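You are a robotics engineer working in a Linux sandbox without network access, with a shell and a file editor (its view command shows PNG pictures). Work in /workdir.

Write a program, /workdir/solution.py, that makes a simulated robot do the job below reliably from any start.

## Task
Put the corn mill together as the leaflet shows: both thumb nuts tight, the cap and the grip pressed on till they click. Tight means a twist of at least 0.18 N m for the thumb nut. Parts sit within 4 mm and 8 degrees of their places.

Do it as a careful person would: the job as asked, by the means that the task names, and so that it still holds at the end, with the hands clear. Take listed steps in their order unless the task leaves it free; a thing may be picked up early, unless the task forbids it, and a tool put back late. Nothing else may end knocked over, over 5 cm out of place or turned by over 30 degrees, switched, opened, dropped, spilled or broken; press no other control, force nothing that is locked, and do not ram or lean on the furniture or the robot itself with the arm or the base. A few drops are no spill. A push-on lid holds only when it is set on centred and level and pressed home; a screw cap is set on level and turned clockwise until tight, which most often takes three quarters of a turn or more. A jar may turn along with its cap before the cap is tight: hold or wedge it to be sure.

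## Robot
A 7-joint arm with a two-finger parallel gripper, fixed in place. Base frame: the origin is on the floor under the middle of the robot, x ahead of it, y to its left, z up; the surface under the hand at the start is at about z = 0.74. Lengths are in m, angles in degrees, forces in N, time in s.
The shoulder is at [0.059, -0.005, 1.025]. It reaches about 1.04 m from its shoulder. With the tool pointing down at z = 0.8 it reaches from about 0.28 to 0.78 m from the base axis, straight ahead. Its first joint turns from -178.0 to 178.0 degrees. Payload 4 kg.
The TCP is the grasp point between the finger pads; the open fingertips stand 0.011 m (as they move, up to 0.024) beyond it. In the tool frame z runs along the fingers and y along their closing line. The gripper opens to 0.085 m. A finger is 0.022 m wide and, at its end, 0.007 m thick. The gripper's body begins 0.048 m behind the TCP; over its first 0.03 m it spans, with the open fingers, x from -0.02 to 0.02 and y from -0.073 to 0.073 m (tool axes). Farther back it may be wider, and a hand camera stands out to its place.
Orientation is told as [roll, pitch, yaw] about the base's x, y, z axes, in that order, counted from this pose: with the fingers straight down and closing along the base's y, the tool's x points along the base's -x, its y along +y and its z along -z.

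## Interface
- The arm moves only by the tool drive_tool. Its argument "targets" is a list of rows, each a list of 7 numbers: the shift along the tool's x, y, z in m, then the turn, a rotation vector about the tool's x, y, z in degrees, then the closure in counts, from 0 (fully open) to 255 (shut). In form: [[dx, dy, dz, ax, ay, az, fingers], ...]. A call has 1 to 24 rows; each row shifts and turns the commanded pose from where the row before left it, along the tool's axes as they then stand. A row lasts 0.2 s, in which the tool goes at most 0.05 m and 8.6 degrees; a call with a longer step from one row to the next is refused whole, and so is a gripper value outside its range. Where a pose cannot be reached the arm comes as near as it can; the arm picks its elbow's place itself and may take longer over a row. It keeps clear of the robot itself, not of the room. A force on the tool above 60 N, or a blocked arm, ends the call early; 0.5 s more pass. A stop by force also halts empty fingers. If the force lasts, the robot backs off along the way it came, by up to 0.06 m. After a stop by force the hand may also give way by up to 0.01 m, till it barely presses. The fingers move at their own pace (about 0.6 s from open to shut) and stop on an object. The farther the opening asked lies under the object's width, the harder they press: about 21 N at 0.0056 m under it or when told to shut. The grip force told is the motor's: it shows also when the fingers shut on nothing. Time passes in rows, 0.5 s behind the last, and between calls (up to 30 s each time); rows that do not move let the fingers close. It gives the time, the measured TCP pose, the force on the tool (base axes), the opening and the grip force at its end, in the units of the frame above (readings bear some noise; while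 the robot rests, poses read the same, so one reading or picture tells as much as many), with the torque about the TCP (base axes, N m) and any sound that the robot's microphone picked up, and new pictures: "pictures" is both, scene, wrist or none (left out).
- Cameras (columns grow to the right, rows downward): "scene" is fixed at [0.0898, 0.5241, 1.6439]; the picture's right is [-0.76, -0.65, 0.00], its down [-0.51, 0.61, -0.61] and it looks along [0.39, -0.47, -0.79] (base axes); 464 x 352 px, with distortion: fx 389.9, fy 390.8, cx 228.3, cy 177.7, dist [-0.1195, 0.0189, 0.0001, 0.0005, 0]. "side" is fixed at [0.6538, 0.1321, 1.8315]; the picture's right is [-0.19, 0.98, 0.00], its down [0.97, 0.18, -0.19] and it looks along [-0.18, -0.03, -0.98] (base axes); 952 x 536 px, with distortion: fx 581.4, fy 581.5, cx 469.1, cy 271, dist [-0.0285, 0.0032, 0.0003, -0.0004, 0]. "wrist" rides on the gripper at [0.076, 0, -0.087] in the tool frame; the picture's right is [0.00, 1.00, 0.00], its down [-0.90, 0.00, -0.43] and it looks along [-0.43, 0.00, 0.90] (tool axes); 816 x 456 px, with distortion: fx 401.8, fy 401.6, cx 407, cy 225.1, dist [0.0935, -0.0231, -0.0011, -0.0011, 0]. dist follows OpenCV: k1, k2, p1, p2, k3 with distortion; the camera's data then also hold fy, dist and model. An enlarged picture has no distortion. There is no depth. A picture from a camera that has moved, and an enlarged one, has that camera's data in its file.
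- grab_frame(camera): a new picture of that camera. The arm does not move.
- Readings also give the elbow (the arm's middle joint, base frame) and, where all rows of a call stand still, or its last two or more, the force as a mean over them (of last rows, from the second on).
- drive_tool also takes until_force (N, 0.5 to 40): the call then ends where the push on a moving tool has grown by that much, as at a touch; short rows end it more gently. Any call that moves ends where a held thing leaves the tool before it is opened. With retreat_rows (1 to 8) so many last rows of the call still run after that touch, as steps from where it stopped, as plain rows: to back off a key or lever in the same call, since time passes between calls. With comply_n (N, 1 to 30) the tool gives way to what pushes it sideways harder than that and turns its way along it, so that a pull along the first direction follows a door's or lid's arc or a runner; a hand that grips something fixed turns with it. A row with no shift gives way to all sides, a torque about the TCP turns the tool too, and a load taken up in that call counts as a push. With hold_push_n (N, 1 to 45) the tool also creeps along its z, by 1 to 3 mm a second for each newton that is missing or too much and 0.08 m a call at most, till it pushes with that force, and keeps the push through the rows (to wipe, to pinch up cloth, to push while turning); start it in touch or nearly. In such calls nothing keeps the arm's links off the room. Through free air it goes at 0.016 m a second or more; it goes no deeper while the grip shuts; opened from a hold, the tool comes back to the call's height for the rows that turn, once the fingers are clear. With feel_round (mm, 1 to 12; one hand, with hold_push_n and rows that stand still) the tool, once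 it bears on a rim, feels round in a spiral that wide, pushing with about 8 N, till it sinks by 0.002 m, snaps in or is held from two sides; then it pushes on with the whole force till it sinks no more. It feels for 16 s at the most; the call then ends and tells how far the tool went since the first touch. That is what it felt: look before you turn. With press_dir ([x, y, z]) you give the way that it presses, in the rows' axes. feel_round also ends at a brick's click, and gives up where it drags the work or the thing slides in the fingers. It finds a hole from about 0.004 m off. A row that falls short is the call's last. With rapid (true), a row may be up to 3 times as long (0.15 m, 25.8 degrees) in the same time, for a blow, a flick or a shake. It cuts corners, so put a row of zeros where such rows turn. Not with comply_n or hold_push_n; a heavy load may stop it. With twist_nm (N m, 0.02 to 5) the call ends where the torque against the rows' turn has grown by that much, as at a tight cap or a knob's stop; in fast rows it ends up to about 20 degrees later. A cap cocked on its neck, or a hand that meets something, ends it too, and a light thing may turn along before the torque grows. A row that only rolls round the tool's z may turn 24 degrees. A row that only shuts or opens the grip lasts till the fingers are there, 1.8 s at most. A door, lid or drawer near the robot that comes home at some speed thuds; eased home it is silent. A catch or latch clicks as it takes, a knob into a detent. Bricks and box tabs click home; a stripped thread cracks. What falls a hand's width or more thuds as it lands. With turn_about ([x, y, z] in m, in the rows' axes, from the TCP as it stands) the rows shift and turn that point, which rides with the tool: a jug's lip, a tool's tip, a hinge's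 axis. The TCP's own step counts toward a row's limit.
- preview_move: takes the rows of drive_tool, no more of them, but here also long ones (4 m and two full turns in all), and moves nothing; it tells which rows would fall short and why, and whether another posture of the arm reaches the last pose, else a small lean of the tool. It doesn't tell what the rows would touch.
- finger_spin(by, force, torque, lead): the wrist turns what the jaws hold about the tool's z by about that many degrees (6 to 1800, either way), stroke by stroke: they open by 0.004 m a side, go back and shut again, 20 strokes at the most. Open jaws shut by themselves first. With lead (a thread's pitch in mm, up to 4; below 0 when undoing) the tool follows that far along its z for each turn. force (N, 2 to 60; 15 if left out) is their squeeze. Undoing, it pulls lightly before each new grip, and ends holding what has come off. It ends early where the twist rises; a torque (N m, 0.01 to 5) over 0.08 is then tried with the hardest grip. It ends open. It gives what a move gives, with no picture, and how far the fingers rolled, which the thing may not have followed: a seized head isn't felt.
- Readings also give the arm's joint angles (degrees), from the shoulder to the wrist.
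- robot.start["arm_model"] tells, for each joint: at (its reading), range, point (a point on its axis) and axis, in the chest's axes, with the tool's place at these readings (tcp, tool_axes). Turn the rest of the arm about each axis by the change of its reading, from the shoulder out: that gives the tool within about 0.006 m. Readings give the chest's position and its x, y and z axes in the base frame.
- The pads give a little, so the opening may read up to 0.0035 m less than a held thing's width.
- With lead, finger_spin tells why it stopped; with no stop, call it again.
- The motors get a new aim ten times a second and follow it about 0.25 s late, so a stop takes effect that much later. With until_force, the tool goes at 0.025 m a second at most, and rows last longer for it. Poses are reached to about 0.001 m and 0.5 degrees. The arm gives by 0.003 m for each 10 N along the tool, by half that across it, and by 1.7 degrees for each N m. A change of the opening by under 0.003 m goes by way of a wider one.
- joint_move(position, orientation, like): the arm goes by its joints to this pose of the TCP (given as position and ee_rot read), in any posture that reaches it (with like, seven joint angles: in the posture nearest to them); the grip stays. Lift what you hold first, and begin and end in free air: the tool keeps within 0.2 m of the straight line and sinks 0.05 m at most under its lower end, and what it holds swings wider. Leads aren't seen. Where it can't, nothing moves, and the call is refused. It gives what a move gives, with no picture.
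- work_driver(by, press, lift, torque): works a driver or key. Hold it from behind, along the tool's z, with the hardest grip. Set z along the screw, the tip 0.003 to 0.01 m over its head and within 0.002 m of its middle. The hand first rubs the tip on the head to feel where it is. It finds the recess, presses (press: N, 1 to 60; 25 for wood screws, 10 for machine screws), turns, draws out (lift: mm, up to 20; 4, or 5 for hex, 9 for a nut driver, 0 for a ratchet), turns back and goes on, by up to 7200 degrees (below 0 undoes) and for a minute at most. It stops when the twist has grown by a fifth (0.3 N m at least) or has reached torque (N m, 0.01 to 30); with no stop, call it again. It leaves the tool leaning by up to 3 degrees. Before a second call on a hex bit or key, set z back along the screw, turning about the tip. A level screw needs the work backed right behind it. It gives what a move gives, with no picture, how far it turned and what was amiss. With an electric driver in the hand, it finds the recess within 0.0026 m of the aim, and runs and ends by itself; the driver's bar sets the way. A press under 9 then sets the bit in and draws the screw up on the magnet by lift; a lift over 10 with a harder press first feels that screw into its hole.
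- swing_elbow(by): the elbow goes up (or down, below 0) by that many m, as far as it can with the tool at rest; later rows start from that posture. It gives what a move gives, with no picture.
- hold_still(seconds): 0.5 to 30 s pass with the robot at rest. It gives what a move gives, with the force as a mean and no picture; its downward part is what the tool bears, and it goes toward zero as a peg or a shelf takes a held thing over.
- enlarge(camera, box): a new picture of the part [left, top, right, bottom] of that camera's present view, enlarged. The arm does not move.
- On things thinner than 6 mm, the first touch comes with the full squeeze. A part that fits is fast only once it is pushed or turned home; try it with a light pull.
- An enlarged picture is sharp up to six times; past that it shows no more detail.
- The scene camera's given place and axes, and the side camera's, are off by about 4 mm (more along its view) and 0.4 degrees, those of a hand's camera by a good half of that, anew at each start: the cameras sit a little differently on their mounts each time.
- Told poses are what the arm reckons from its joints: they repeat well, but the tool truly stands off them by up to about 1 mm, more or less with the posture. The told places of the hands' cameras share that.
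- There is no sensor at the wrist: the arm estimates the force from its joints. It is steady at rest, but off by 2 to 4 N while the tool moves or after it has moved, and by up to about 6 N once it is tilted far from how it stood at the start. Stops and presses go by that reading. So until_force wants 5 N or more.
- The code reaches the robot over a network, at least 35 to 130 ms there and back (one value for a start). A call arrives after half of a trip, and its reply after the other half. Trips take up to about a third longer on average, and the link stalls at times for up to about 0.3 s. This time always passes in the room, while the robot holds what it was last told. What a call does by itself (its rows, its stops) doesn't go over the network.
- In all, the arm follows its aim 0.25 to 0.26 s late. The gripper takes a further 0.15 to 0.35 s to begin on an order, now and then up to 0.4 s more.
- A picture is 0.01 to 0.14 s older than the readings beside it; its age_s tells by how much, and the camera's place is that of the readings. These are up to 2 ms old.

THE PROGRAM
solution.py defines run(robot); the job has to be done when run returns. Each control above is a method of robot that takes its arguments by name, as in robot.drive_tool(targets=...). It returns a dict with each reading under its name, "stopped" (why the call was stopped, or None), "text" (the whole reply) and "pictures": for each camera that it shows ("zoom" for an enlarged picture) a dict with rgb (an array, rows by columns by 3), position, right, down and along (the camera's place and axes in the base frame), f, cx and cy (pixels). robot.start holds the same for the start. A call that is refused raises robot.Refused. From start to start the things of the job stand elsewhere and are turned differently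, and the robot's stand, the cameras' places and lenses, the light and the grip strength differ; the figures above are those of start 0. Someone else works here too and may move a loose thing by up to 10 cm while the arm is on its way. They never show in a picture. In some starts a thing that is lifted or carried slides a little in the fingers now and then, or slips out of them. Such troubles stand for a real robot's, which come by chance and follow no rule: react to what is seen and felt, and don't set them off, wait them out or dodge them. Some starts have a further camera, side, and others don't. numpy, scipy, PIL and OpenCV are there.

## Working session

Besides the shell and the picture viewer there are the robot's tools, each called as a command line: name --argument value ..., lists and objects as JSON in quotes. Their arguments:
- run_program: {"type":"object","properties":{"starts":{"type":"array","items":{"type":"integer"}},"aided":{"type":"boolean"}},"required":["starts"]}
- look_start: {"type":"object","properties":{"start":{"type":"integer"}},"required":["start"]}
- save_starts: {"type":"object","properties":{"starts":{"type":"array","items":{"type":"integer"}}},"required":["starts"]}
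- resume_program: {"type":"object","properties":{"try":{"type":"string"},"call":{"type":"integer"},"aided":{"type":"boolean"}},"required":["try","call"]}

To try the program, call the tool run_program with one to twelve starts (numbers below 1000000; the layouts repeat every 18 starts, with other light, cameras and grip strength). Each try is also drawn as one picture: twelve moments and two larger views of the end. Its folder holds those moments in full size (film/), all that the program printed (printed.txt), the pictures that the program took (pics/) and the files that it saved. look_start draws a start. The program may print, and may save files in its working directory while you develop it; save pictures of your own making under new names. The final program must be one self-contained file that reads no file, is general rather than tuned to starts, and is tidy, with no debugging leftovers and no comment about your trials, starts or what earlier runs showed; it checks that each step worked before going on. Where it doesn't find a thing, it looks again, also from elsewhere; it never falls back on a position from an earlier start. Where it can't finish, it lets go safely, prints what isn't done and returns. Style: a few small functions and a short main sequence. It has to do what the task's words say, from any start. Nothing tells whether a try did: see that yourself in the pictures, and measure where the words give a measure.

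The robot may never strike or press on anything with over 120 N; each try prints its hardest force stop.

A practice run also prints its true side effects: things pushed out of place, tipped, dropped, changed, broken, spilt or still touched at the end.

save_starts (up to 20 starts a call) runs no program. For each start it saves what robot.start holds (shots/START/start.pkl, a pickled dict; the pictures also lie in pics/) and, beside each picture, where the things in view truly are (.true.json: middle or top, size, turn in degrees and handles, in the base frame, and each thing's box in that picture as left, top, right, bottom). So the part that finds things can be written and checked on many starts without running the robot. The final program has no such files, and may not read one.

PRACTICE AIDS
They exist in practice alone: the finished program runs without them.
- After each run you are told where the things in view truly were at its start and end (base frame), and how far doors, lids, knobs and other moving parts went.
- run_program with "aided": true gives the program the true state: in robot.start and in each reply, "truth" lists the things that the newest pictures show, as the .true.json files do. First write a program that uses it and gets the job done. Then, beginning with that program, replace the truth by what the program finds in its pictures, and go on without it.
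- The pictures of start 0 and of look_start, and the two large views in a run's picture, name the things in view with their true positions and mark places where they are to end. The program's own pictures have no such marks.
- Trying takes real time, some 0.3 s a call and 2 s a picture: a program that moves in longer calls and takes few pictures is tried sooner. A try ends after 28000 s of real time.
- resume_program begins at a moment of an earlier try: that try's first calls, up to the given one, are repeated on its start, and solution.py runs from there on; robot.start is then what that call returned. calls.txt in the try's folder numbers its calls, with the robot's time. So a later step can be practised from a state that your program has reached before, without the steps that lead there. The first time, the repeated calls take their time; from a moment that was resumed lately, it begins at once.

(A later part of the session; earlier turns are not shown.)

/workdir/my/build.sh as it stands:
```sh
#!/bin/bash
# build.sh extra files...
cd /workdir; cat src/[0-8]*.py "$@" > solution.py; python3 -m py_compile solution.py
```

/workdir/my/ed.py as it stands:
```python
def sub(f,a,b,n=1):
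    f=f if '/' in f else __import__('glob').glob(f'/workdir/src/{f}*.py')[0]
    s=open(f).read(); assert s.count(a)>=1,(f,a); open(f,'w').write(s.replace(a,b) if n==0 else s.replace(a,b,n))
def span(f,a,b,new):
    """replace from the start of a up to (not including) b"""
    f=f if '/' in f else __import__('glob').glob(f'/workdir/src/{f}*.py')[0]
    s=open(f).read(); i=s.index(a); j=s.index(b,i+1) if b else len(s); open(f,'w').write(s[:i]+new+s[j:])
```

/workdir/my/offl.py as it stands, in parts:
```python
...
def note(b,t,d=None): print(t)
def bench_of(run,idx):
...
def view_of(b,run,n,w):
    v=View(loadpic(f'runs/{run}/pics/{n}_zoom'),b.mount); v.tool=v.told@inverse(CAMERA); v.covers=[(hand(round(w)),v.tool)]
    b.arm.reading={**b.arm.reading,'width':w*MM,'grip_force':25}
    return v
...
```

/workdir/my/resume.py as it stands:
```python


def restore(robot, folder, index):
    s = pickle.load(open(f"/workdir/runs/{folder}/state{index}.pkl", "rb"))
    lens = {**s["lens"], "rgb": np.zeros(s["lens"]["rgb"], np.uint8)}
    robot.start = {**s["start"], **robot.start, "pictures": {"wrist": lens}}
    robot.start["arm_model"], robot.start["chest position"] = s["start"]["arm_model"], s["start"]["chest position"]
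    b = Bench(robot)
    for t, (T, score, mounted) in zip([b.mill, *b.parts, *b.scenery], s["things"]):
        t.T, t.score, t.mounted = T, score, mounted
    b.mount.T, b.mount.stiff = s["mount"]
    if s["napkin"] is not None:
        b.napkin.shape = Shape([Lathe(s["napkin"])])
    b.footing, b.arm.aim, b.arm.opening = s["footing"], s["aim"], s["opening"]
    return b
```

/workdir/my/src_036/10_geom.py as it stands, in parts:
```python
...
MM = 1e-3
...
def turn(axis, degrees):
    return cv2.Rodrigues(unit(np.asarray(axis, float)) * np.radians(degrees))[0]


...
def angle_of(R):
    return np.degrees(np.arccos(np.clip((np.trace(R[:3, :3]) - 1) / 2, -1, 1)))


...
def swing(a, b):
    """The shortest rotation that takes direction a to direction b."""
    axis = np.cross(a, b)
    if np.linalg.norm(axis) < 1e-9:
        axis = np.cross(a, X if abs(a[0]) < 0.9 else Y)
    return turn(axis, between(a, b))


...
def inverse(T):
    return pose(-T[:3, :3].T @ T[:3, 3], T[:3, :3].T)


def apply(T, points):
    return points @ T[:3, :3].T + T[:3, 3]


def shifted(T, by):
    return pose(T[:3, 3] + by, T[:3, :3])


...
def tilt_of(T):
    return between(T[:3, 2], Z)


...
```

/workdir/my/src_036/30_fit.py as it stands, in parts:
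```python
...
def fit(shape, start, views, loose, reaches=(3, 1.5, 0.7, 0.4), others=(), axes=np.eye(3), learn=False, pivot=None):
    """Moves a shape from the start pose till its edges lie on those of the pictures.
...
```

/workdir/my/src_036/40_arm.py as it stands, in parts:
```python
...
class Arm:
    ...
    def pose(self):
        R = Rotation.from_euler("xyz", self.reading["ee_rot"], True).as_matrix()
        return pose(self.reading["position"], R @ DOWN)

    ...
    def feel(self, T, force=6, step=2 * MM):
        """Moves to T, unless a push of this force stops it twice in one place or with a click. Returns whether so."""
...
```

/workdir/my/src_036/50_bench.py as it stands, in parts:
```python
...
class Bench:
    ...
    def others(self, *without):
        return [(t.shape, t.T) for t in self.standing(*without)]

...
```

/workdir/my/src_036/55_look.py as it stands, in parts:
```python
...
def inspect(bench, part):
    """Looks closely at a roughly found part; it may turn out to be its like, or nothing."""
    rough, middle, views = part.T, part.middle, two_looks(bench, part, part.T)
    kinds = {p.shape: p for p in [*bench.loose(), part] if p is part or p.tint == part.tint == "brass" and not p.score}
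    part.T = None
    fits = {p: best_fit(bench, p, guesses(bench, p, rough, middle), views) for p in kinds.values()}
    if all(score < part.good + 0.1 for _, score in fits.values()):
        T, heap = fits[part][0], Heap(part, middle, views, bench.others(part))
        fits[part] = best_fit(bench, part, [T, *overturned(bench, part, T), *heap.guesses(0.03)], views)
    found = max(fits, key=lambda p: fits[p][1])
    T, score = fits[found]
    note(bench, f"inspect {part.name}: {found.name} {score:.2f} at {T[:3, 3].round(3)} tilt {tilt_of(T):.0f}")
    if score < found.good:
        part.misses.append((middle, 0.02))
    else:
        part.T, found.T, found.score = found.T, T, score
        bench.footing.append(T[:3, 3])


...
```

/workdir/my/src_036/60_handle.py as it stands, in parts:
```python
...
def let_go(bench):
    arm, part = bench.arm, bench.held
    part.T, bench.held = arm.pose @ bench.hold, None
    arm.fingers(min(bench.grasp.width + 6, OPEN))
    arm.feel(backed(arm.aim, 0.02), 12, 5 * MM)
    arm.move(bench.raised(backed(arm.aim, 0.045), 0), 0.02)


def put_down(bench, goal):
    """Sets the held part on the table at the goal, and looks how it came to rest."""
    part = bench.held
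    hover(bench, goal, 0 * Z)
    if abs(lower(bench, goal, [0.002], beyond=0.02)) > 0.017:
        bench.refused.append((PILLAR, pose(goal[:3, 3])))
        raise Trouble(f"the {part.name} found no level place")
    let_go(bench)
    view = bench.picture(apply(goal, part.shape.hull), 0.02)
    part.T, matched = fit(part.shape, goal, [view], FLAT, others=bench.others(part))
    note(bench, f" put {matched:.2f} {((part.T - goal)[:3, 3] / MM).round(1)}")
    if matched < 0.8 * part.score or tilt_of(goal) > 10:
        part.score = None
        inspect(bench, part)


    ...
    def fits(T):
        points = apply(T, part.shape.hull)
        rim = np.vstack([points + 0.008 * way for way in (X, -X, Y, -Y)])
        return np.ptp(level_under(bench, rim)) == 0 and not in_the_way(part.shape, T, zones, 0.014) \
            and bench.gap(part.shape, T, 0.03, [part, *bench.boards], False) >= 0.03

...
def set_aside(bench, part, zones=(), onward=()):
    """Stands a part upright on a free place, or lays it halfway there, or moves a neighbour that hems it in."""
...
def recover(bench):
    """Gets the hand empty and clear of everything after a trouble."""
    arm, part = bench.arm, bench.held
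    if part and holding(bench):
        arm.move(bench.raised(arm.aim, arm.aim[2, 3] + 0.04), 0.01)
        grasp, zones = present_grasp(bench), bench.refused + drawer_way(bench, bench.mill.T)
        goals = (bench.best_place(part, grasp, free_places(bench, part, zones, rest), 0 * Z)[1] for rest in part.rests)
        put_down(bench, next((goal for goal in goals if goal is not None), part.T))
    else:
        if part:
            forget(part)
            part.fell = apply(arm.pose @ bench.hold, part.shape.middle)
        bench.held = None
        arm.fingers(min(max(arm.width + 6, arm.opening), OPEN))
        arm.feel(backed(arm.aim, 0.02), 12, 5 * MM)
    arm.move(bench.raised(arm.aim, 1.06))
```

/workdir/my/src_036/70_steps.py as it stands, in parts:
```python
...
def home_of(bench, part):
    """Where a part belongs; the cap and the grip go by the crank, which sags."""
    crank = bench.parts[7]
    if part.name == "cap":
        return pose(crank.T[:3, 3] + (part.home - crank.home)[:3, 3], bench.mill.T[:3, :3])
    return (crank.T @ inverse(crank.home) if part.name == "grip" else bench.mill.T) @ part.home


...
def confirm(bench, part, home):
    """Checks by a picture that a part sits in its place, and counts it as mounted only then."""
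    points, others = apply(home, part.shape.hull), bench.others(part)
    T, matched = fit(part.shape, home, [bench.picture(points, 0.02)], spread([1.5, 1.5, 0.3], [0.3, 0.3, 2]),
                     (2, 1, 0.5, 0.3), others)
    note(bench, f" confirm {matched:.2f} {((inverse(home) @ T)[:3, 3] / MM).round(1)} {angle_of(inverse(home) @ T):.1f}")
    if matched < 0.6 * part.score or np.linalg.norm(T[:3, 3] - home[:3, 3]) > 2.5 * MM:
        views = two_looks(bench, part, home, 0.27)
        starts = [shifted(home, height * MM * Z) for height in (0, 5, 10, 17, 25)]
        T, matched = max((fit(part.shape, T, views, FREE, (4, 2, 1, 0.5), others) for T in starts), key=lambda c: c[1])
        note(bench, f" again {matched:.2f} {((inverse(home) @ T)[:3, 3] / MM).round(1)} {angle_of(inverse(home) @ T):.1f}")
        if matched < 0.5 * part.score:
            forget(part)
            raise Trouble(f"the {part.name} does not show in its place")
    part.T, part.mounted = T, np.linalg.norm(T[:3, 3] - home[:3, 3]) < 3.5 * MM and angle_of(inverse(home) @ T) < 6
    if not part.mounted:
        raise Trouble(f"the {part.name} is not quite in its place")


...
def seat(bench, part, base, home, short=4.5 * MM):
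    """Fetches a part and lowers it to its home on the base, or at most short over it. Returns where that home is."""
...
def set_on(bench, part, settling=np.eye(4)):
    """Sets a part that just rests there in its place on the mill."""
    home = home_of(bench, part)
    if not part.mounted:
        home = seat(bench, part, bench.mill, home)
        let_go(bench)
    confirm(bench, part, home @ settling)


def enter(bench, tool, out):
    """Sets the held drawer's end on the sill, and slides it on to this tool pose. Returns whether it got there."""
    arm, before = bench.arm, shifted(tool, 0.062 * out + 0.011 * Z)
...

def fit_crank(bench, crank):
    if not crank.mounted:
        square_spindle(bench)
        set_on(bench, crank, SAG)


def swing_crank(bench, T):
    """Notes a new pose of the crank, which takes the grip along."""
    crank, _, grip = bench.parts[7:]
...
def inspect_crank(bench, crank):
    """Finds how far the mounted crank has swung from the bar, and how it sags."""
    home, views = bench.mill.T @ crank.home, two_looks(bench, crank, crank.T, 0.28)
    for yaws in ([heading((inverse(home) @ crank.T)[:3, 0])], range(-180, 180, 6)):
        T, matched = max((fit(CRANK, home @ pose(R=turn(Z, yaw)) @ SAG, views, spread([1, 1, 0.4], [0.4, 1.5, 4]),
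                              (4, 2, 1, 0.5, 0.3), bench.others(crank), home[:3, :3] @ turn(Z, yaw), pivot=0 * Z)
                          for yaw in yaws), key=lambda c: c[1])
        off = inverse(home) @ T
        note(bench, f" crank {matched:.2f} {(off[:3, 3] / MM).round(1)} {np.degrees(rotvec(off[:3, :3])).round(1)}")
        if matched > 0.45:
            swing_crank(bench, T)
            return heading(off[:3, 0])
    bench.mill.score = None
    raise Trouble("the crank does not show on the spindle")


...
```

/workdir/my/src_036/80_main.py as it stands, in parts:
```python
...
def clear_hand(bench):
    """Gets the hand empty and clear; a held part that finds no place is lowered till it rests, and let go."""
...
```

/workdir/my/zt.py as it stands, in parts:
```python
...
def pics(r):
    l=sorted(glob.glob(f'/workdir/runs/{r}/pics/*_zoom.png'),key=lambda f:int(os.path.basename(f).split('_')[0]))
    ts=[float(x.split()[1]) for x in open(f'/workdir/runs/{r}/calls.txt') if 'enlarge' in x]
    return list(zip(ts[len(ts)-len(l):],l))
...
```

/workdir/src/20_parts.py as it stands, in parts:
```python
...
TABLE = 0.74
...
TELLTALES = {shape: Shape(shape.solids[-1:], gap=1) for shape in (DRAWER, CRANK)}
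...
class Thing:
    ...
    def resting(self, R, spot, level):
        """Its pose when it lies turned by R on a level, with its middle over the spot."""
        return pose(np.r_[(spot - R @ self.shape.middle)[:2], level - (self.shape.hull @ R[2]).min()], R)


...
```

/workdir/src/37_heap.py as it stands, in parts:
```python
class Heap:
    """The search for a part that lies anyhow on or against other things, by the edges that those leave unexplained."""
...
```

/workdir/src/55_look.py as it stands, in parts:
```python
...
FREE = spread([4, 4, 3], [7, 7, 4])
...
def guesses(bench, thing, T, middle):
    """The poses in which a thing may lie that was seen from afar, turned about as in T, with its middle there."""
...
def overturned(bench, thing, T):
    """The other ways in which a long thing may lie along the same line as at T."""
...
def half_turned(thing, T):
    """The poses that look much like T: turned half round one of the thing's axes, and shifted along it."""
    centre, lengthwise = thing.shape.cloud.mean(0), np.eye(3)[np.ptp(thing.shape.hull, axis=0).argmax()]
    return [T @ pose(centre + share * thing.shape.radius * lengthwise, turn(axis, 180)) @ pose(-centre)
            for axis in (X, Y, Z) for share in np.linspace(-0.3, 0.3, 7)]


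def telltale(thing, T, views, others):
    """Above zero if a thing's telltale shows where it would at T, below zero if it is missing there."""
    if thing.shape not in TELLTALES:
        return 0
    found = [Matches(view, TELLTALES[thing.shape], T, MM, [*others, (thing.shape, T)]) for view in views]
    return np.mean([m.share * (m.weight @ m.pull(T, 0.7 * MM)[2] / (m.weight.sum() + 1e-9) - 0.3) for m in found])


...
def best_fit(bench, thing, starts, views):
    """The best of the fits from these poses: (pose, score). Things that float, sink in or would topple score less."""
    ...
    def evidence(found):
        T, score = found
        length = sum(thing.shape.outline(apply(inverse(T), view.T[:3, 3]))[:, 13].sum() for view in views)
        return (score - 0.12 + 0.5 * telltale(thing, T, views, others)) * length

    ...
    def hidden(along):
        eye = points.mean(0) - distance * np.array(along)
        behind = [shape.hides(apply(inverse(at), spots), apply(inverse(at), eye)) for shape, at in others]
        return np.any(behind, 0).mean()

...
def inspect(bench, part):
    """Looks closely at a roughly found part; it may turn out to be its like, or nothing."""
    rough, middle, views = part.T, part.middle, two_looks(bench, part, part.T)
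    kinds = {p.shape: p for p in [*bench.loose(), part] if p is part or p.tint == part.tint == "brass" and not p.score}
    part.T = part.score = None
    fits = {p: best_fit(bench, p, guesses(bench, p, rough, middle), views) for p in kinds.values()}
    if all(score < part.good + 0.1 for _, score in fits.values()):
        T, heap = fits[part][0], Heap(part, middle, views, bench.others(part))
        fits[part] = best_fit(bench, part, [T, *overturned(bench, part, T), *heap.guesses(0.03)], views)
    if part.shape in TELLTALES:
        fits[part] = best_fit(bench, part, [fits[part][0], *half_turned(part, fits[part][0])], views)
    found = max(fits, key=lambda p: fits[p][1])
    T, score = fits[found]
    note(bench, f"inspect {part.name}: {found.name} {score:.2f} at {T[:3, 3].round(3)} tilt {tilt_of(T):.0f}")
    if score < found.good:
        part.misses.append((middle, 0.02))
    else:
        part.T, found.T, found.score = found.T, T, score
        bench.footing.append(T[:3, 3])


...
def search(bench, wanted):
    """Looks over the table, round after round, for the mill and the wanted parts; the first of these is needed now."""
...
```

```bash
cd /workdir; cat > /tmp/e.py <<'EOF'
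exec(open('/workdir/my/ed.py').read())
sub('55','''    """Above zero if a thing's telltale shows where it would at T, below zero if it is missing there."""
    if thing.shape not in TELLTALES:
        return 0
''','''    """Below zero if a thing's telltale is missing where it would show at T, and about zero if it would be hidden."""
    if thing.shape not in TELLTALES:
        return 1
''')
sub('55','0.5 * telltale(thing, T, views, others)) * length','min(telltale(thing, T, views, others), 0)) * length')
span('55','    if all(score < part.good + 0.1 for _, score in fits.values()):','    found = max(fits, key','''    T, others = fits[part][0], bench.others(part)
    if all(score < part.good + 0.1 for _, score in fits.values()) or telltale(part, T, views, others) < 0.1:
        strewn = Heap(part, middle, views, others).guesses(0.03)
        fits[part] = best_fit(bench, part, [T, *half_turned(part, T), *overturned(bench, part, T), *strewn], views)
''')
sub('60','''        put_down(bench, next((goal for goal in goals if goal is not None), part.T))
''','''        put_down(bench, next((goal for goal in goals if goal is not None), part.T))
        part.score = None
''')
sub('60','''    if matched < 0.8 * part.score or tilt_of(goal) > 10:
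        part.score = None
        inspect(bench, part)''','''    if matched < 0.8 * part.score or tilt_of(goal) > 10:
        inspect(bench, part)''')
sub('70','''    part.T, part.mounted = T, np.linalg.norm(T[:3, 3] - home[:3, 3]) < 3.5 * MM and angle_of(inverse(home) @ T) < 6
''','''    off = inverse(home) @ T
    askance = tilt_of(off) if part.period < 90 else angle_of(off)
    part.T, part.mounted = T, np.linalg.norm(off[:2, 3]) < 3 * MM and abs(off[2, 3]) < 3.5 * MM and askance < 6
''')
sub('70','''        home = seat(bench, part, bench.mill, home)
        let_go(bench)
''','''        home = seat(bench, part, bench.mill, home)
        aside = (home - bench.arm.pose @ bench.hold)[:2, 3]
        if part.name == "hopper" and np.linalg.norm(aside) > 1.5 * MM:  # It has much play round the ring.
            bench.arm.feel(shifted(bench.arm.aim, np.r_[aside, MM]), 8, MM)
            note(bench, f" centred {(((bench.arm.pose @ bench.hold) - home)[:3, 3] / MM).round(1)}")
        let_go(bench)
''')
sub('70','''def fit_crank(bench, crank):
    if not crank.mounted:
''','''def fit_crank(bench, crank):
    """Sets the crank on the spindle's square; if it sits there amiss, it is taken off first."""
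    if not crank.mounted:
        if np.linalg.norm((crank.T - home_of(bench, crank))[:3, 3]) < 0.03:
            inspect(bench, crank)
            if crank.score:
                set_aside(bench, crank)
''')
EOF
python3 /tmp/e.py; sed -n '/^def inspect(/,/^def rummage/p' src/55_look.py; sed -n '/def feel(/,/def lift_elbow/p' src/40_arm.py | head -80
cat > /tmp/a.py <<'EOF'
import sys; mode=int(sys.argv[1]); sys.argv=sys.argv[:1]
exec(open('/workdir/my/offl.py').read().split("if __name__")[0])
from zt import pics
import re
cases=[('041_start269',7,7,1151),('041_start266',0,0,59),('026_start109',7,7,1019),('027_start130',7,7,1958),('041_start254',7,7,1859)]
for run,sidx,idx,t1 in cases:
    l=[l for l in open(f'runs/{run}/log.txt') if l.startswith(f'[{t1}] inspect')][0]
    pos=[float(x) for x in re.search(r'at \[(.*)\]',l)[1].split()]; tilt=int(l.split()[-1])
    b=bench_of(run,sidx); p=b.parts[idx]; p.T=None
    if run=='041_start269': b.parts[9].T=None
    if b.mill.T is None: b.mill.T=pose([0.6919,0.0239,0.7396],turn(Z,-87.7))
    if run=='041_start266': b.boards[0].T=pose([0.632,0.312,TABLE],turn(Z,-78))
    vs=[view_of(b,run,os.path.basename(f).split('_')[0],85) for t,f in pics(run) if t<=t1+1][-2:]
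    T,sc=max((fit(p.shape,pose(pos,turn(Z,k)),vs,FREE,(4,2,1,.5),b.others(p,*b.boards)) for k in range(0,360,12)),key=lambda c:c[1])
    two_looks=lambda *a: vs
    for k in range(2):
        p.T=p.resting(swing(T[:3,2],Z)@T[:3,:3],apply(T,p.shape.middle),TABLE); t0=time.process_time(); inspect(b,p); print('   ',run,'turn',round(angle_of(inverse(T)@p.T)),f'{time.process_time()-t0:.0f}s',flush=True)
EOF
export OMP_NUM_THREADS=1 OPENBLAS_NUM_THREADS=1; (timeout 200 python3 /tmp/a.py 0 > my/o1.txt 2>&1 & timeout 200 python3 my/insp.py $(seq 18 26) > my/o2.txt 2>&1; wait); cat my/o1.txt my/o2.txt
```

```text
def inspect(bench, part):
    """Looks closely at a roughly found part; it may turn out to be its like, or nothing."""
    rough, middle, views = part.T, part.middle, two_looks(bench, part, part.T)
    kinds = {p.shape: p for p in [*bench.loose(), part] if p is part or p.tint == part.tint == "brass" and not p.score}
    part.T = part.score = None
    fits = {p: best_fit(bench, p, guesses(bench, p, rough, middle), views) for p in kinds.values()}
    T, others = fits[part][0], bench.others(part)
    if all(score < part.good + 0.1 for _, score in fits.values()) or telltale(part, T, views, others) < 0.1:
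        strewn = Heap(part, middle, views, others).guesses(0.03)
        fits[part] = best_fit(bench, part, [T, *half_turned(part, T), *overturned(bench, part, T), *strewn], views)
    found = max(fits, key=lambda p: fits[p][1])
    T, score = fits[found]
    note(bench, f"inspect {part.name}: {found.name} {score:.2f} at {T[:3, 3].round(3)} tilt {tilt_of(T):.0f}")
    if score < found.good:
        part.misses.append((middle, 0.02))
    else:
        part.T, found.T, found.score = found.T, T, score
        bench.footing.append(T[:3, 3])


def rummage(bench, part, middle):
    def feel(self, T, force=6, step=2 * MM):
        """Moves to T, unless a push of this force stops it twice in one place or with a click. Returns whether so."""
        for _ in range(6):
            before = self.pose[:3, 3]
            if not self.drive(line(self.aim, T, step, 2), until_force=force):
                return False
            if np.linalg.norm(self.pose[:3, 3] - before) < 1.2 * MM or self.clicked:
                break
        return True

    def feel_round(self, way):
        """Pushes a held thing that bears on a rim along a way, while feeling round for the opening."""
        self.call("drive_tool", targets=[[0, 0, 0, 0, 0, 0, 255]] * 3, hold_push_n=8, feel_round=3,
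                  press_dir=(way @ self.aim[:3, :3]).tolist())
        self.resume([self.aim])

    def fingers(self, opening):
        """Takes the fingers to an opening (mm); zero grips."""
        self.opening = opening
        self.drive([self.aim])

    def unroll(self):
        """Rolls the last joint back to the middle of its range."""
        angle = self.reading["joint angles"][6]
        self.follow([self.aim @ pose(R=turn(Z, a)) for a in np.linspace(0, angle, int(abs(angle) / 20) + 2)[1:]])

    def twisted(self):
        """Whether the arm has left the elbow-up posture that the planning counts on."""
        angles, q = self.reading["joint angles"], self.joints(self.pose)[0]
        return abs(angles[2]) > 60 or abs(angles[6] + q[5]) > 90 or angles[3] < 0 or angles[5] < 0

    def lift_elbow(self):
inspect crank: crank 0.57 at [ 0.64  -0.095  0.767] tilt 177
    041_start269 turn 179 10s
inspect crank: crank 0.57 at [ 0.64  -0.095  0.767] tilt 177
    041_start269 turn 179 9s
inspect drawer: drawer 0.58 at [0.743 0.236 0.752] tilt 0
    041_start266 turn 180 10s
inspect drawer: drawer 0.58 at [0.743 0.236 0.752] tilt 0
    041_start266 turn 180 10s
inspect crank: crank 0.56 at [0.743 0.2   0.756] tilt 171
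    026_start109 turn 179 9s
inspect crank: crank 0.56 at [0.743 0.2   0.756] tilt 171
    026_start109 turn 179 9s
inspect crank: crank 0.60 at [ 0.386 -0.285  0.739] tilt 4
    027_start130 turn 1 9s
inspect crank: crank 0.60 at [ 0.386 -0.285  0.739] tilt 4
    027_start130 turn 1 9s
inspect crank: crank 0.68 at [0.449 0.249 0.74 ] tilt 0
    041_start254 turn 1 1s
inspect crank: crank 0.68 at [0.449 0.249 0.74 ] tilt 0
    041_start254 turn 1 1s
0 dra 0.69 rin 0.77 spi 0.56 hop 0.93 bar 0.93 nut 0.84 nut 0.85(t32) cra 0.65 cap 0.87 gri 0.65(t84) 15s
1 dra 0.65 rin 0.71 spi 0.58 hop 0.91 bar 0.92 nut 0.86 nut 0.89 cra 0.67(t13) cap 0.87 gri 0.76 17s
2 dra 0.70 rin 0.73 spi 0.54 hop 0.91(t16) bar 0.90(t23) nut 0.85 nut 0.83 cra 0.74 cap 0.89 gri 0.83 15s
3 dra 0.62 rin 0.71 spi 0.59 hop 0.93 bar 0.92 nut 0.90 nut 0.87 cra 0.70 cap 0.87(t90) gri 0.82 15s
4 dra 0.61(t8) rin 0.78 spi 0.68 hop 0.92(t17) bar 0.89 nut 0.84 nut 0.89 cra 0.68 cap 0.90 gri 0.77 15s
5 dra 0.70 rin 0.79 spi 0.66 hop 0.91(t12) bar 0.94(t5) nut 0.85 nut 0.86 cra 0.78 cap 0.88 gri 0.78 14s
6 dra 0.53 rin 0.70 spi 0.48 hop 0.89(t14) bar 0.95 nut 0.84 nut 0.84(t48) cra 0.75(t11) cap 0.89 gri 0.85 16s
7 dra 0.62(t9) rin 0.70 spi 0.56 hop 0.93 bar 0.88 nut 0.86 nut 0.86 cra 0.70(t11) cap 0.91 gri 0.80 17s
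8 dra 0.73 rin 0.78 spi 0.73(t97) hop 0.90 bar 0.93(t8) nut 0.90 nut 0.89 cra 0.70 cap 0.76 gri 0.82 14s
```

```bash
cd /workdir; cat > /tmp/e.py <<'EOF'
exec(open('/workdir/my/ed.py').read())
sub('55','''    rough, middle, views = part.T, part.middle, two_looks(bench, part, part.T)
''','''    part.score = None
    rough, middle, views = part.T, part.middle, two_looks(bench, part, part.T)
''')
sub('55','    part.T = part.score = None\n','    part.T = None\n')
EOF
python3 /tmp/e.py; cat my/callof.py; python3 my/callof.py 041_start259 3; cat > /tmp/t.py <<'EOF'


def run(robot):
    bench = restore(robot, "041_start259", 3)
    hopper = bench.parts[3]
    for k in range(2):
        try:
            hopper.mounted = False
            set_on(bench, hopper)
        except Trouble as t:
            note(bench, f"TROUBLE {t}")
            clear_hand(bench)
EOF
my/build.sh my/devtail.py my/resume.py /tmp/t.py
```

```text
# callof.py RUN index -> the call number to resume from
import sys,pickle
t=pickle.load(open(f'/workdir/runs/{sys.argv[1]}/state{sys.argv[2]}.pkl','rb'))['t']
print(t,[l.strip() for l in open(f'/workdir/runs/{sys.argv[1]}/calls.txt') if abs(float(l.split()[1])-t)<0.45])
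653.2 ['442 653.2 s drive_tool', '443 653.2 s enlarge']
```

```bash
cd /workdir; python3 my/callof.py 041_start257 3; cat > /tmp/t.py <<'EOF'


_lower = lower
def run(robot):
    global lower
    bench = restore(robot, "041_start257", 3)
    hopper = bench.parts[3]
    for k in range(3):
        lower = lambda b, goal, *a, **kw: _lower(b, shifted(goal, turn(Z, 120 * k) @ X * 3.5 * MM), *a, **kw)
        try:
            hopper.mounted = False
            set_on(bench, hopper)
        except Trouble as t:
            note(bench, f"TROUBLE {t}")
            clear_hand(bench)
EOF
my/build.sh my/devtail.py my/resume.py /tmp/t.py
```

```text
455.5 ['279 455.5 s drive_tool', '280 455.7 s enlarge', '281 455.9 s enlarge']
```

resume_program --try "041_start257" --call 279

```text
start 257: the program ran to its end; ended at 632 s after 110 calls; force stops 0; side effects: none; picture: runs/042_start257/film.png
truly, at the start (base frame, m): mill body middle [0.68, 0.088, 0.825], turned -95.0 degrees; meal drawer middle [0.679, 0.31, 0.772], turned -141.0 degrees; burr ring middle [0.474, 0.092, 0.753], turned -135.0 degrees; burr spindle middle [0.511, 0.423, 0.815], turned 89.0 degrees; copper hopper middle [0.439, 0.342, 0.772], turned 168.0 degrees; bridge bar middle [0.793, -0.155, 0.752], turned -2.0 degrees; mill crank middle [0.647, -0.144, 0.767], turned -75.0 degrees; thumb nut middle [0.519, -0.326, 0.747], turned 128.0 degrees; thumb nut middle [0.519, -0.238, 0.759], turned 168.0 degrees; spindle cap middle [0.652, -0.248, 0.761], turned -3.0 degrees; crank grip middle [0.454, -0.056, 0.761], turned -177.0 degrees; crank board middle [0.615, -0.16, 0.746], turned -90.0 degrees
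truly, at the end (base frame, m): mill body middle [0.68, 0.088, 0.825], turned -95.0 degrees; meal drawer middle [0.655, 0.092, 0.774], turned -95.0 degrees; burr ring middle [0.679, 0.087, 0.835], turned -99.0 degrees; burr spindle middle [0.679, 0.088, 0.885], turned 21.0 degrees; copper hopper middle [0.679, 0.087, 0.858], turned 101.0 degrees; bridge bar middle [0.793, -0.155, 0.752], turned -2.0 degrees; mill crank middle [0.647, -0.144, 0.767], turned -75.0 degrees; thumb nut middle [0.519, -0.326, 0.747], turned 128.0 degrees; thumb nut middle [0.519, -0.238, 0.759], turned 168.0 degrees; spindle cap middle [0.652, -0.248, 0.761], turned -3.0 degrees; crank grip middle [0.454, -0.056, 0.761], turned -177.0 degrees; mill leaflet middle [0.883, 0.115, 0.873], turned -93.0 degrees; hopper board middle [0.597, 0.352, 0.746], turned -99.0 degrees; crank board middle [0.615, -0.16, 0.746], turned -90.0 degrees
```

```bash
cd /workdir && cat runs/042_start257/log.txt | tail -40; ls my src; cat my/final.py
```

```text
[464] pick hopper cost 1.1 lean -24 seen 0.88/0.90 [ 0.1  0.5 -0.2]
[475]  hold 0.43 0.83 w 2.4 [ 3.9 -0.3 -0.3] [-0.1 -2.3 -0. ]
[475]  base 0.63 [-0.4  1.  -0.1]
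[507]  down [-0.3  0.1 14. ]
[511]  felt [ 3.1 -1.4 -0. ] stopped in row 3: it sank and bears again, or is held from two sides; 
[513]  centred [ 0.8 -0.1  0.2]
[517]  confirm 0.87 [ 0.4  0.9 -0.1] 0.1
[528] pick hopper cost 1.1 lean -24 seen 0.91/0.90 [-0.2  1.  -0. ]
[543]  hold 0.88 0.88 w 4.8 [-3.  -0.2 -0.8] [-1.5  0.6 -0.4]
[543]  base 0.64 [-0.   0.3 -0. ]
[566]  down [ 0.9  0.1 -0.2]
[567]  centred [-0.2  1.4  0.3]
[571]  confirm 0.92 [ 1.1  0.3 -0.1] 1.8
[582] pick hopper cost 1.1 lean 24 seen 0.95/0.90 [-0.1  0.3 -0.2]
[606]  hold 0.87 0.87 w 3.6 [-3.3 -0.1 -1.1] [0.7 0.5 0. ]
[606]  base 0.63 [-0.2  0.  -0. ]
[622]  down [ 0.9  0.4 15.2]
[626]  felt [-0.5 -1.9 -0.7] stopped in row 3: it sank and bears again, or is held from two sides; 
[628]  centred [ 0.2 -0.1 -0.2]
[632]  confirm 0.94 [-0.7  0.1 -0.3] 3.1
my:
__pycache__
base.py
build.sh
c1.py
c2.py
cache_18.pkl
cache_19.pkl
cache_20.pkl
cache_21.pkl
cache_22.pkl
cache_23.pkl
cache_24.pkl
cache_25.pkl
cache_26.pkl
cache_27.pkl
cache_28.pkl
cache_29.pkl
cache_30.pkl
cache_31.pkl
cache_32.pkl
cache_33.pkl
cache_34.pkl
cache_35.pkl
callof.py
col.pkl
d1.py
d2.py
d3.py
d4.py
d5.py
d6.py
d7.py
d8.py
d9.py
data.py
dev.py
devdrop.py
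devdrop2.py
devdrop3.py
devtail.py
dry.py
dryall.sh
ed.py
exact_18.pkl
exact_19.pkl
exact_20.pkl
exact_21.pkl
exact_22.pkl
exact_23.pkl
exact_24.pkl
exact_25.pkl
exact_26.pkl
exact_27.pkl
exact_28.pkl
exact_29.pkl
exact_30.pkl
exact_31.pkl
exact_32.pkl
exact_33.pkl
exact_34.pkl
exact_35.pkl
exp1.py
exp2.py
exp3.py
exp4.py
exp5.py
exp6.py
exp7.py
expbase.py
final.py
final_032.py
final_036.py
flip.py
flip2.py
heap2.py
heape.py
heapo.py
heapt.py
heaptrue.pkl
insp.py
leaf.png
m.png
mont.py
mount9.pkl
nap_18.pkl
nap_19.pkl
nap_20.pkl
nap_21.pkl
nap_22.pkl
nap_23.pkl
nap_24.pkl
nap_25.pkl
nap_26.pkl
nap_27.pkl
nap_28.pkl
nap_29.pkl
nap_30.pkl
nap_31.pkl
nap_32.pkl
nap_33.pkl
nap_34.pkl
nap_35.pkl
o1.txt
o2.txt
offl.py
params.py
plot.py
rests.py
resume.py
seed.py
side_0.png
side_1.png
side_2.png
sol_015.py
sol_019.py
src_015
src_019
src_024
src_027
src_028
src_032
src_036
t1.py
t10.py
t2.py
t3.py
t4.py
t5.py
t6.py
t7.py
t8.py
t9.py
truth.py
two.sh
unused.py
z.py
zt.py

src:
00_head.py
10_geom.py
20_parts.py
30_fit.py
35_search.py
37_heap.py
40_arm.py
50_bench.py
55_look.py
60_handle.py
70_steps.py
80_main.py
# builds the deliverable: the sources without the development notes
import glob,re
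parts=[]
for f in sorted(glob.glob('/workdir/src/[0-8]*.py')):
    lines=[l for l in open(f).read().split('\n') if not re.match(r'\s*note\(',l) and not l.endswith('# dev')]
    parts.append('\n'.join(lines).strip('\n'))
s='\n\n\n'.join(parts)+'\n'
open('/workdir/solution.py','w').write(s); compile(s,'solution.py','exec')
for i,l in enumerate(s.split('\n'),1):
    if len(l)>120: print(i,len(l),l.strip()[:70])
print(s.count('\n'),'lines')
```

```bash
cd /workdir && python3 my/final.py && python3 my/unused.py; cp solution.py my/final_043.py; rm -rf my/src_043; cp -r src my/src_043; grep -n "open(\|pickle\|note(\|truth\|imwrite" solution.py | head; diff <(cat my/final_036.py) solution.py | grep -c '^[<>]'
```

```text
2265 lines
long fit 35
[]
undefined set()
104
```

```bash
cd /workdir && diff my/final_036.py solution.py
```

```text
15a16
> from scipy.spatial.distance import cdist
298a300,301
> # The drawer's knob and the crank's pin: without them, these parts look much the same when turned half round.
> TELLTALES = {shape: Shape(shape.solids[-1:], gap=1) for shape in (DRAWER, CRANK)}
414c417
<         self.good = 0.38 if name in ("spindle", "drawer") else 0.5
---
>         self.good = 0.4 if name in ("spindle", "drawer") else 0.5
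769a773
>         self.depths = [self.free_sight(view, points) for view in views]
776a781,793
>     def pixels(self, view, length):
>         """How many pixels a length near the middle takes up, as an odd number."""
>         return int(length * view.f / view.project(self.middle)[1]) | 1
> 
>     def free_sight(self, view, points):
>         """For each pixel, how far (m) the camera sees before the hand or the points of known things."""
>         pixels, depth = view.project(points)
>         depths = np.ones(view.size[::-1], np.float32)
>         np.minimum.at(depths, tuple(np.clip(pixels, 0, view.size - 1).astype(int).T[::-1]), depth)
>         depths = cv2.morphologyEx(depths, cv2.MORPH_OPEN, np.ones((self.pixels(view, 9 * MM),) * 2))
>         depths[cover_mask(view, view.covers)] = depths[[0, -1]] = depths[:, [0, -1]] = 0
>         return depths
> 
778c795
<         """For eight directions, how far (pixels) the nearest such edge of the part's tint lies."""
---
>         """For eight directions, how far (m) the nearest such edge lies; a small part's edges must show its tint."""
780,781c797
<         edges = (cv2.Canny(gx, gy, 250, 500, L2gradient=True) > 0) & ~cover_mask(view, view.covers)
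<         known = np.zeros(edges.shape, np.uint8)
---
>         edges = cv2.Canny(gx, gy, 250, 500, L2gradient=True)
782a799
>             rim = self.pixels(view, 14 * MM) if shape is LEAFLET else 3
784,785c801,804
<                 cv2.circle(known, np.clip(pixel, -9, 999).astype(int).tolist(), 3, 1, -1)
<         edges &= (known == 0) & (cv2.dilate(tint_share(view.rgb, self.part.tint), np.ones((5, 5))) > 0.5)
---
>                 cv2.circle(edges, np.clip(pixel, -999, 1999).astype(int).tolist(), rim, 0, -1)
>         edges = (edges > 0) & ~cover_mask(view, view.covers)
>         if self.part.shape.radius < 0.028:
>             edges &= cv2.dilate(tint_share(view.rgb, self.part.tint), np.ones((5, 5))) > 0.5
788c807,813
<         return np.array([cv2.distanceTransform(np.uint8(blank), cv2.DIST_L2, 3) for blank in blanks])
---
>         return np.array([cv2.distanceTransform(np.uint8(b), cv2.DIST_L2, 3) for b in blanks]) / self.pixels(view, 1)
> 
>     def gains(self, width):
>         """For each view, direction and pixel, how much better an edge is borne out than is usual thereabouts."""
>         nears = (np.exp(-0.5 * np.minimum(clues / width, 9) ** 2) for clues in self.clues)
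>         return [near - cv2.blur(near.mean(0), (self.pixels(view, 0.04),) * 2) - 0.15
>                 for view, near in zip(self.views, nears)]
790c815
<     def support(self, R, spots, width):
---
>     def support(self, R, spots, gains):
793c818
<         for view, clues in zip(self.views, self.clues):
---
>         for view, gain, depths in zip(self.views, gains, self.depths):
799d823
<             weight = shown * np.hypot(run[:, 0], run[:, 1])
802,803c826,828
<             off = clues[np.rint(np.arctan2(run[:, 1], run[:, 0]) * 8 / np.pi).astype(int) % 8, row, column] * z / view.f
<             total = total + (weight * (np.exp(-0.5 * (off / width) ** 2) - 0.3)).sum(1)
---
>             gained = gain[np.rint(np.arctan2(run[:, 1], run[:, 0]) * 8 / np.pi).astype(int) % 8, row, column]
>             gained[z > depths[row, column] + 12 * MM] = -0.1
>             total = total + (shown * np.hypot(run[:, 0], run[:, 1]) * gained).sum(1)
818c843,844
<         """The likeliest poses: the best of many random ones, each improved by small changes."""
---
>         """The likeliest poses, not all at one spot: the best of many random ones, each improved by small changes."""
>         radius, gains = self.part.shape.radius, self.gains(5 * MM)
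820c846
<         scores = np.concatenate([self.support(*batch, 5 * MM) for batch in batches])
---
>         scores = np.concatenate([self.support(*batch, gains) for batch in batches])
823c849,851
<             best = np.argsort(-scores)[:count]
---
>             best = np.argsort(-scores)[:4000]
>             crowded = np.tril(cdist(spots[best], spots[best]) < 0.3 * radius).sum(1) > count / 6
>             best, gains = best[np.argsort(crowded, kind="stable")[:count]], self.gains(width * MM)
826c854
<                 tips = Rotation.from_rotvec(self.luck.normal(size=(count, 3)) * size / self.part.shape.radius)
---
>                 tips = Rotation.from_rotvec(self.luck.normal(size=(count, 3)) * size / radius)
828c856
<                 found = self.support(*tried, width * MM)
---
>                 found = self.support(*tried, gains)
1348a1377,1391
> def half_turned(thing, T):
>     """The poses that look much like T: turned half round one of the thing's axes, and shifted along it."""
>     centre, lengthwise = thing.shape.cloud.mean(0), np.eye(3)[np.ptp(thing.shape.hull, axis=0).argmax()]
>     return [T @ pose(centre + share * thing.shape.radius * lengthwise, turn(axis, 180)) @ pose(-centre)
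>             for axis in (X, Y, Z) for share in np.linspace(-0.3, 0.3, 7)]
> 
> 
> def telltale(thing, T, views, others):
>     """Below zero if a thing's telltale is missing where it would show at T, and about zero if it would be hidden."""
>     if thing.shape not in TELLTALES:
>         return 1
>     found = [Matches(view, TELLTALES[thing.shape], T, MM, [*others, (thing.shape, T)]) for view in views]
>     return np.mean([m.share * (m.weight @ m.pull(T, 0.7 * MM)[2] / (m.weight.sum() + 1e-9) - 0.3) for m in found])
> 
> 
1373,1374c1416,1418
<         eyes = [apply(inverse(found[0]), view.T[:3, 3]) for view in views]
<         return (found[1] - 0.12) * sum(thing.shape.outline(eye)[:, 13].sum() for eye in eyes)
---
>         T, score = found
>         length = sum(thing.shape.outline(apply(inverse(T), view.T[:3, 3]))[:, 13].sum() for view in views)
>         return (score - 0.12 + min(telltale(thing, T, views, others), 0)) * length
1425a1470
>     part.score = None
1430,1432c1475,1478
<     if all(score < part.good + 0.1 for _, score in fits.values()):
<         T, heap = fits[part][0], Heap(part, middle, views, bench.others(part))
<         fits[part] = best_fit(bench, part, [T, *overturned(bench, part, T), *heap.guesses(0.03)], views)
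---
>     T, others = fits[part][0], bench.others(part)
>     if all(score < part.good + 0.1 for _, score in fits.values()) or telltale(part, T, views, others) < 0.1:
>         strewn = Heap(part, middle, views, others).guesses(0.03)
>         fits[part] = best_fit(bench, part, [T, *half_turned(part, T), *overturned(bench, part, T), *strewn], views)
1686d1731
<         part.score = None
1786a1832
>         part.score = None
1927c1973,1975
<     part.T, part.mounted = T, np.linalg.norm(T[:3, 3] - home[:3, 3]) < 3.5 * MM and angle_of(inverse(home) @ T) < 6
---
>     off = inverse(home) @ T
>     askance = tilt_of(off) if part.period < 90 else angle_of(off)
>     part.T, part.mounted = T, np.linalg.norm(off[:2, 3]) < 3 * MM and abs(off[2, 3]) < 3.5 * MM and askance < 6
1974a2023,2025
>         aside = (home - bench.arm.pose @ bench.hold)[:2, 3]
>         if part.name == "hopper" and np.linalg.norm(aside) > 1.5 * MM:  # It has much play round the ring.
>             bench.arm.feel(shifted(bench.arm.aim, np.r_[aside, MM]), 8, MM)
2086a2138
>     """Sets the crank on the spindle's square; if it sits there amiss, it is taken off first."""
2087a2140,2143
>         if np.linalg.norm((crank.T - home_of(bench, crank))[:3, 3]) < 0.03:
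>             inspect(bench, crank)
>             if crank.score:
>                 set_aside(bench, crank)
```

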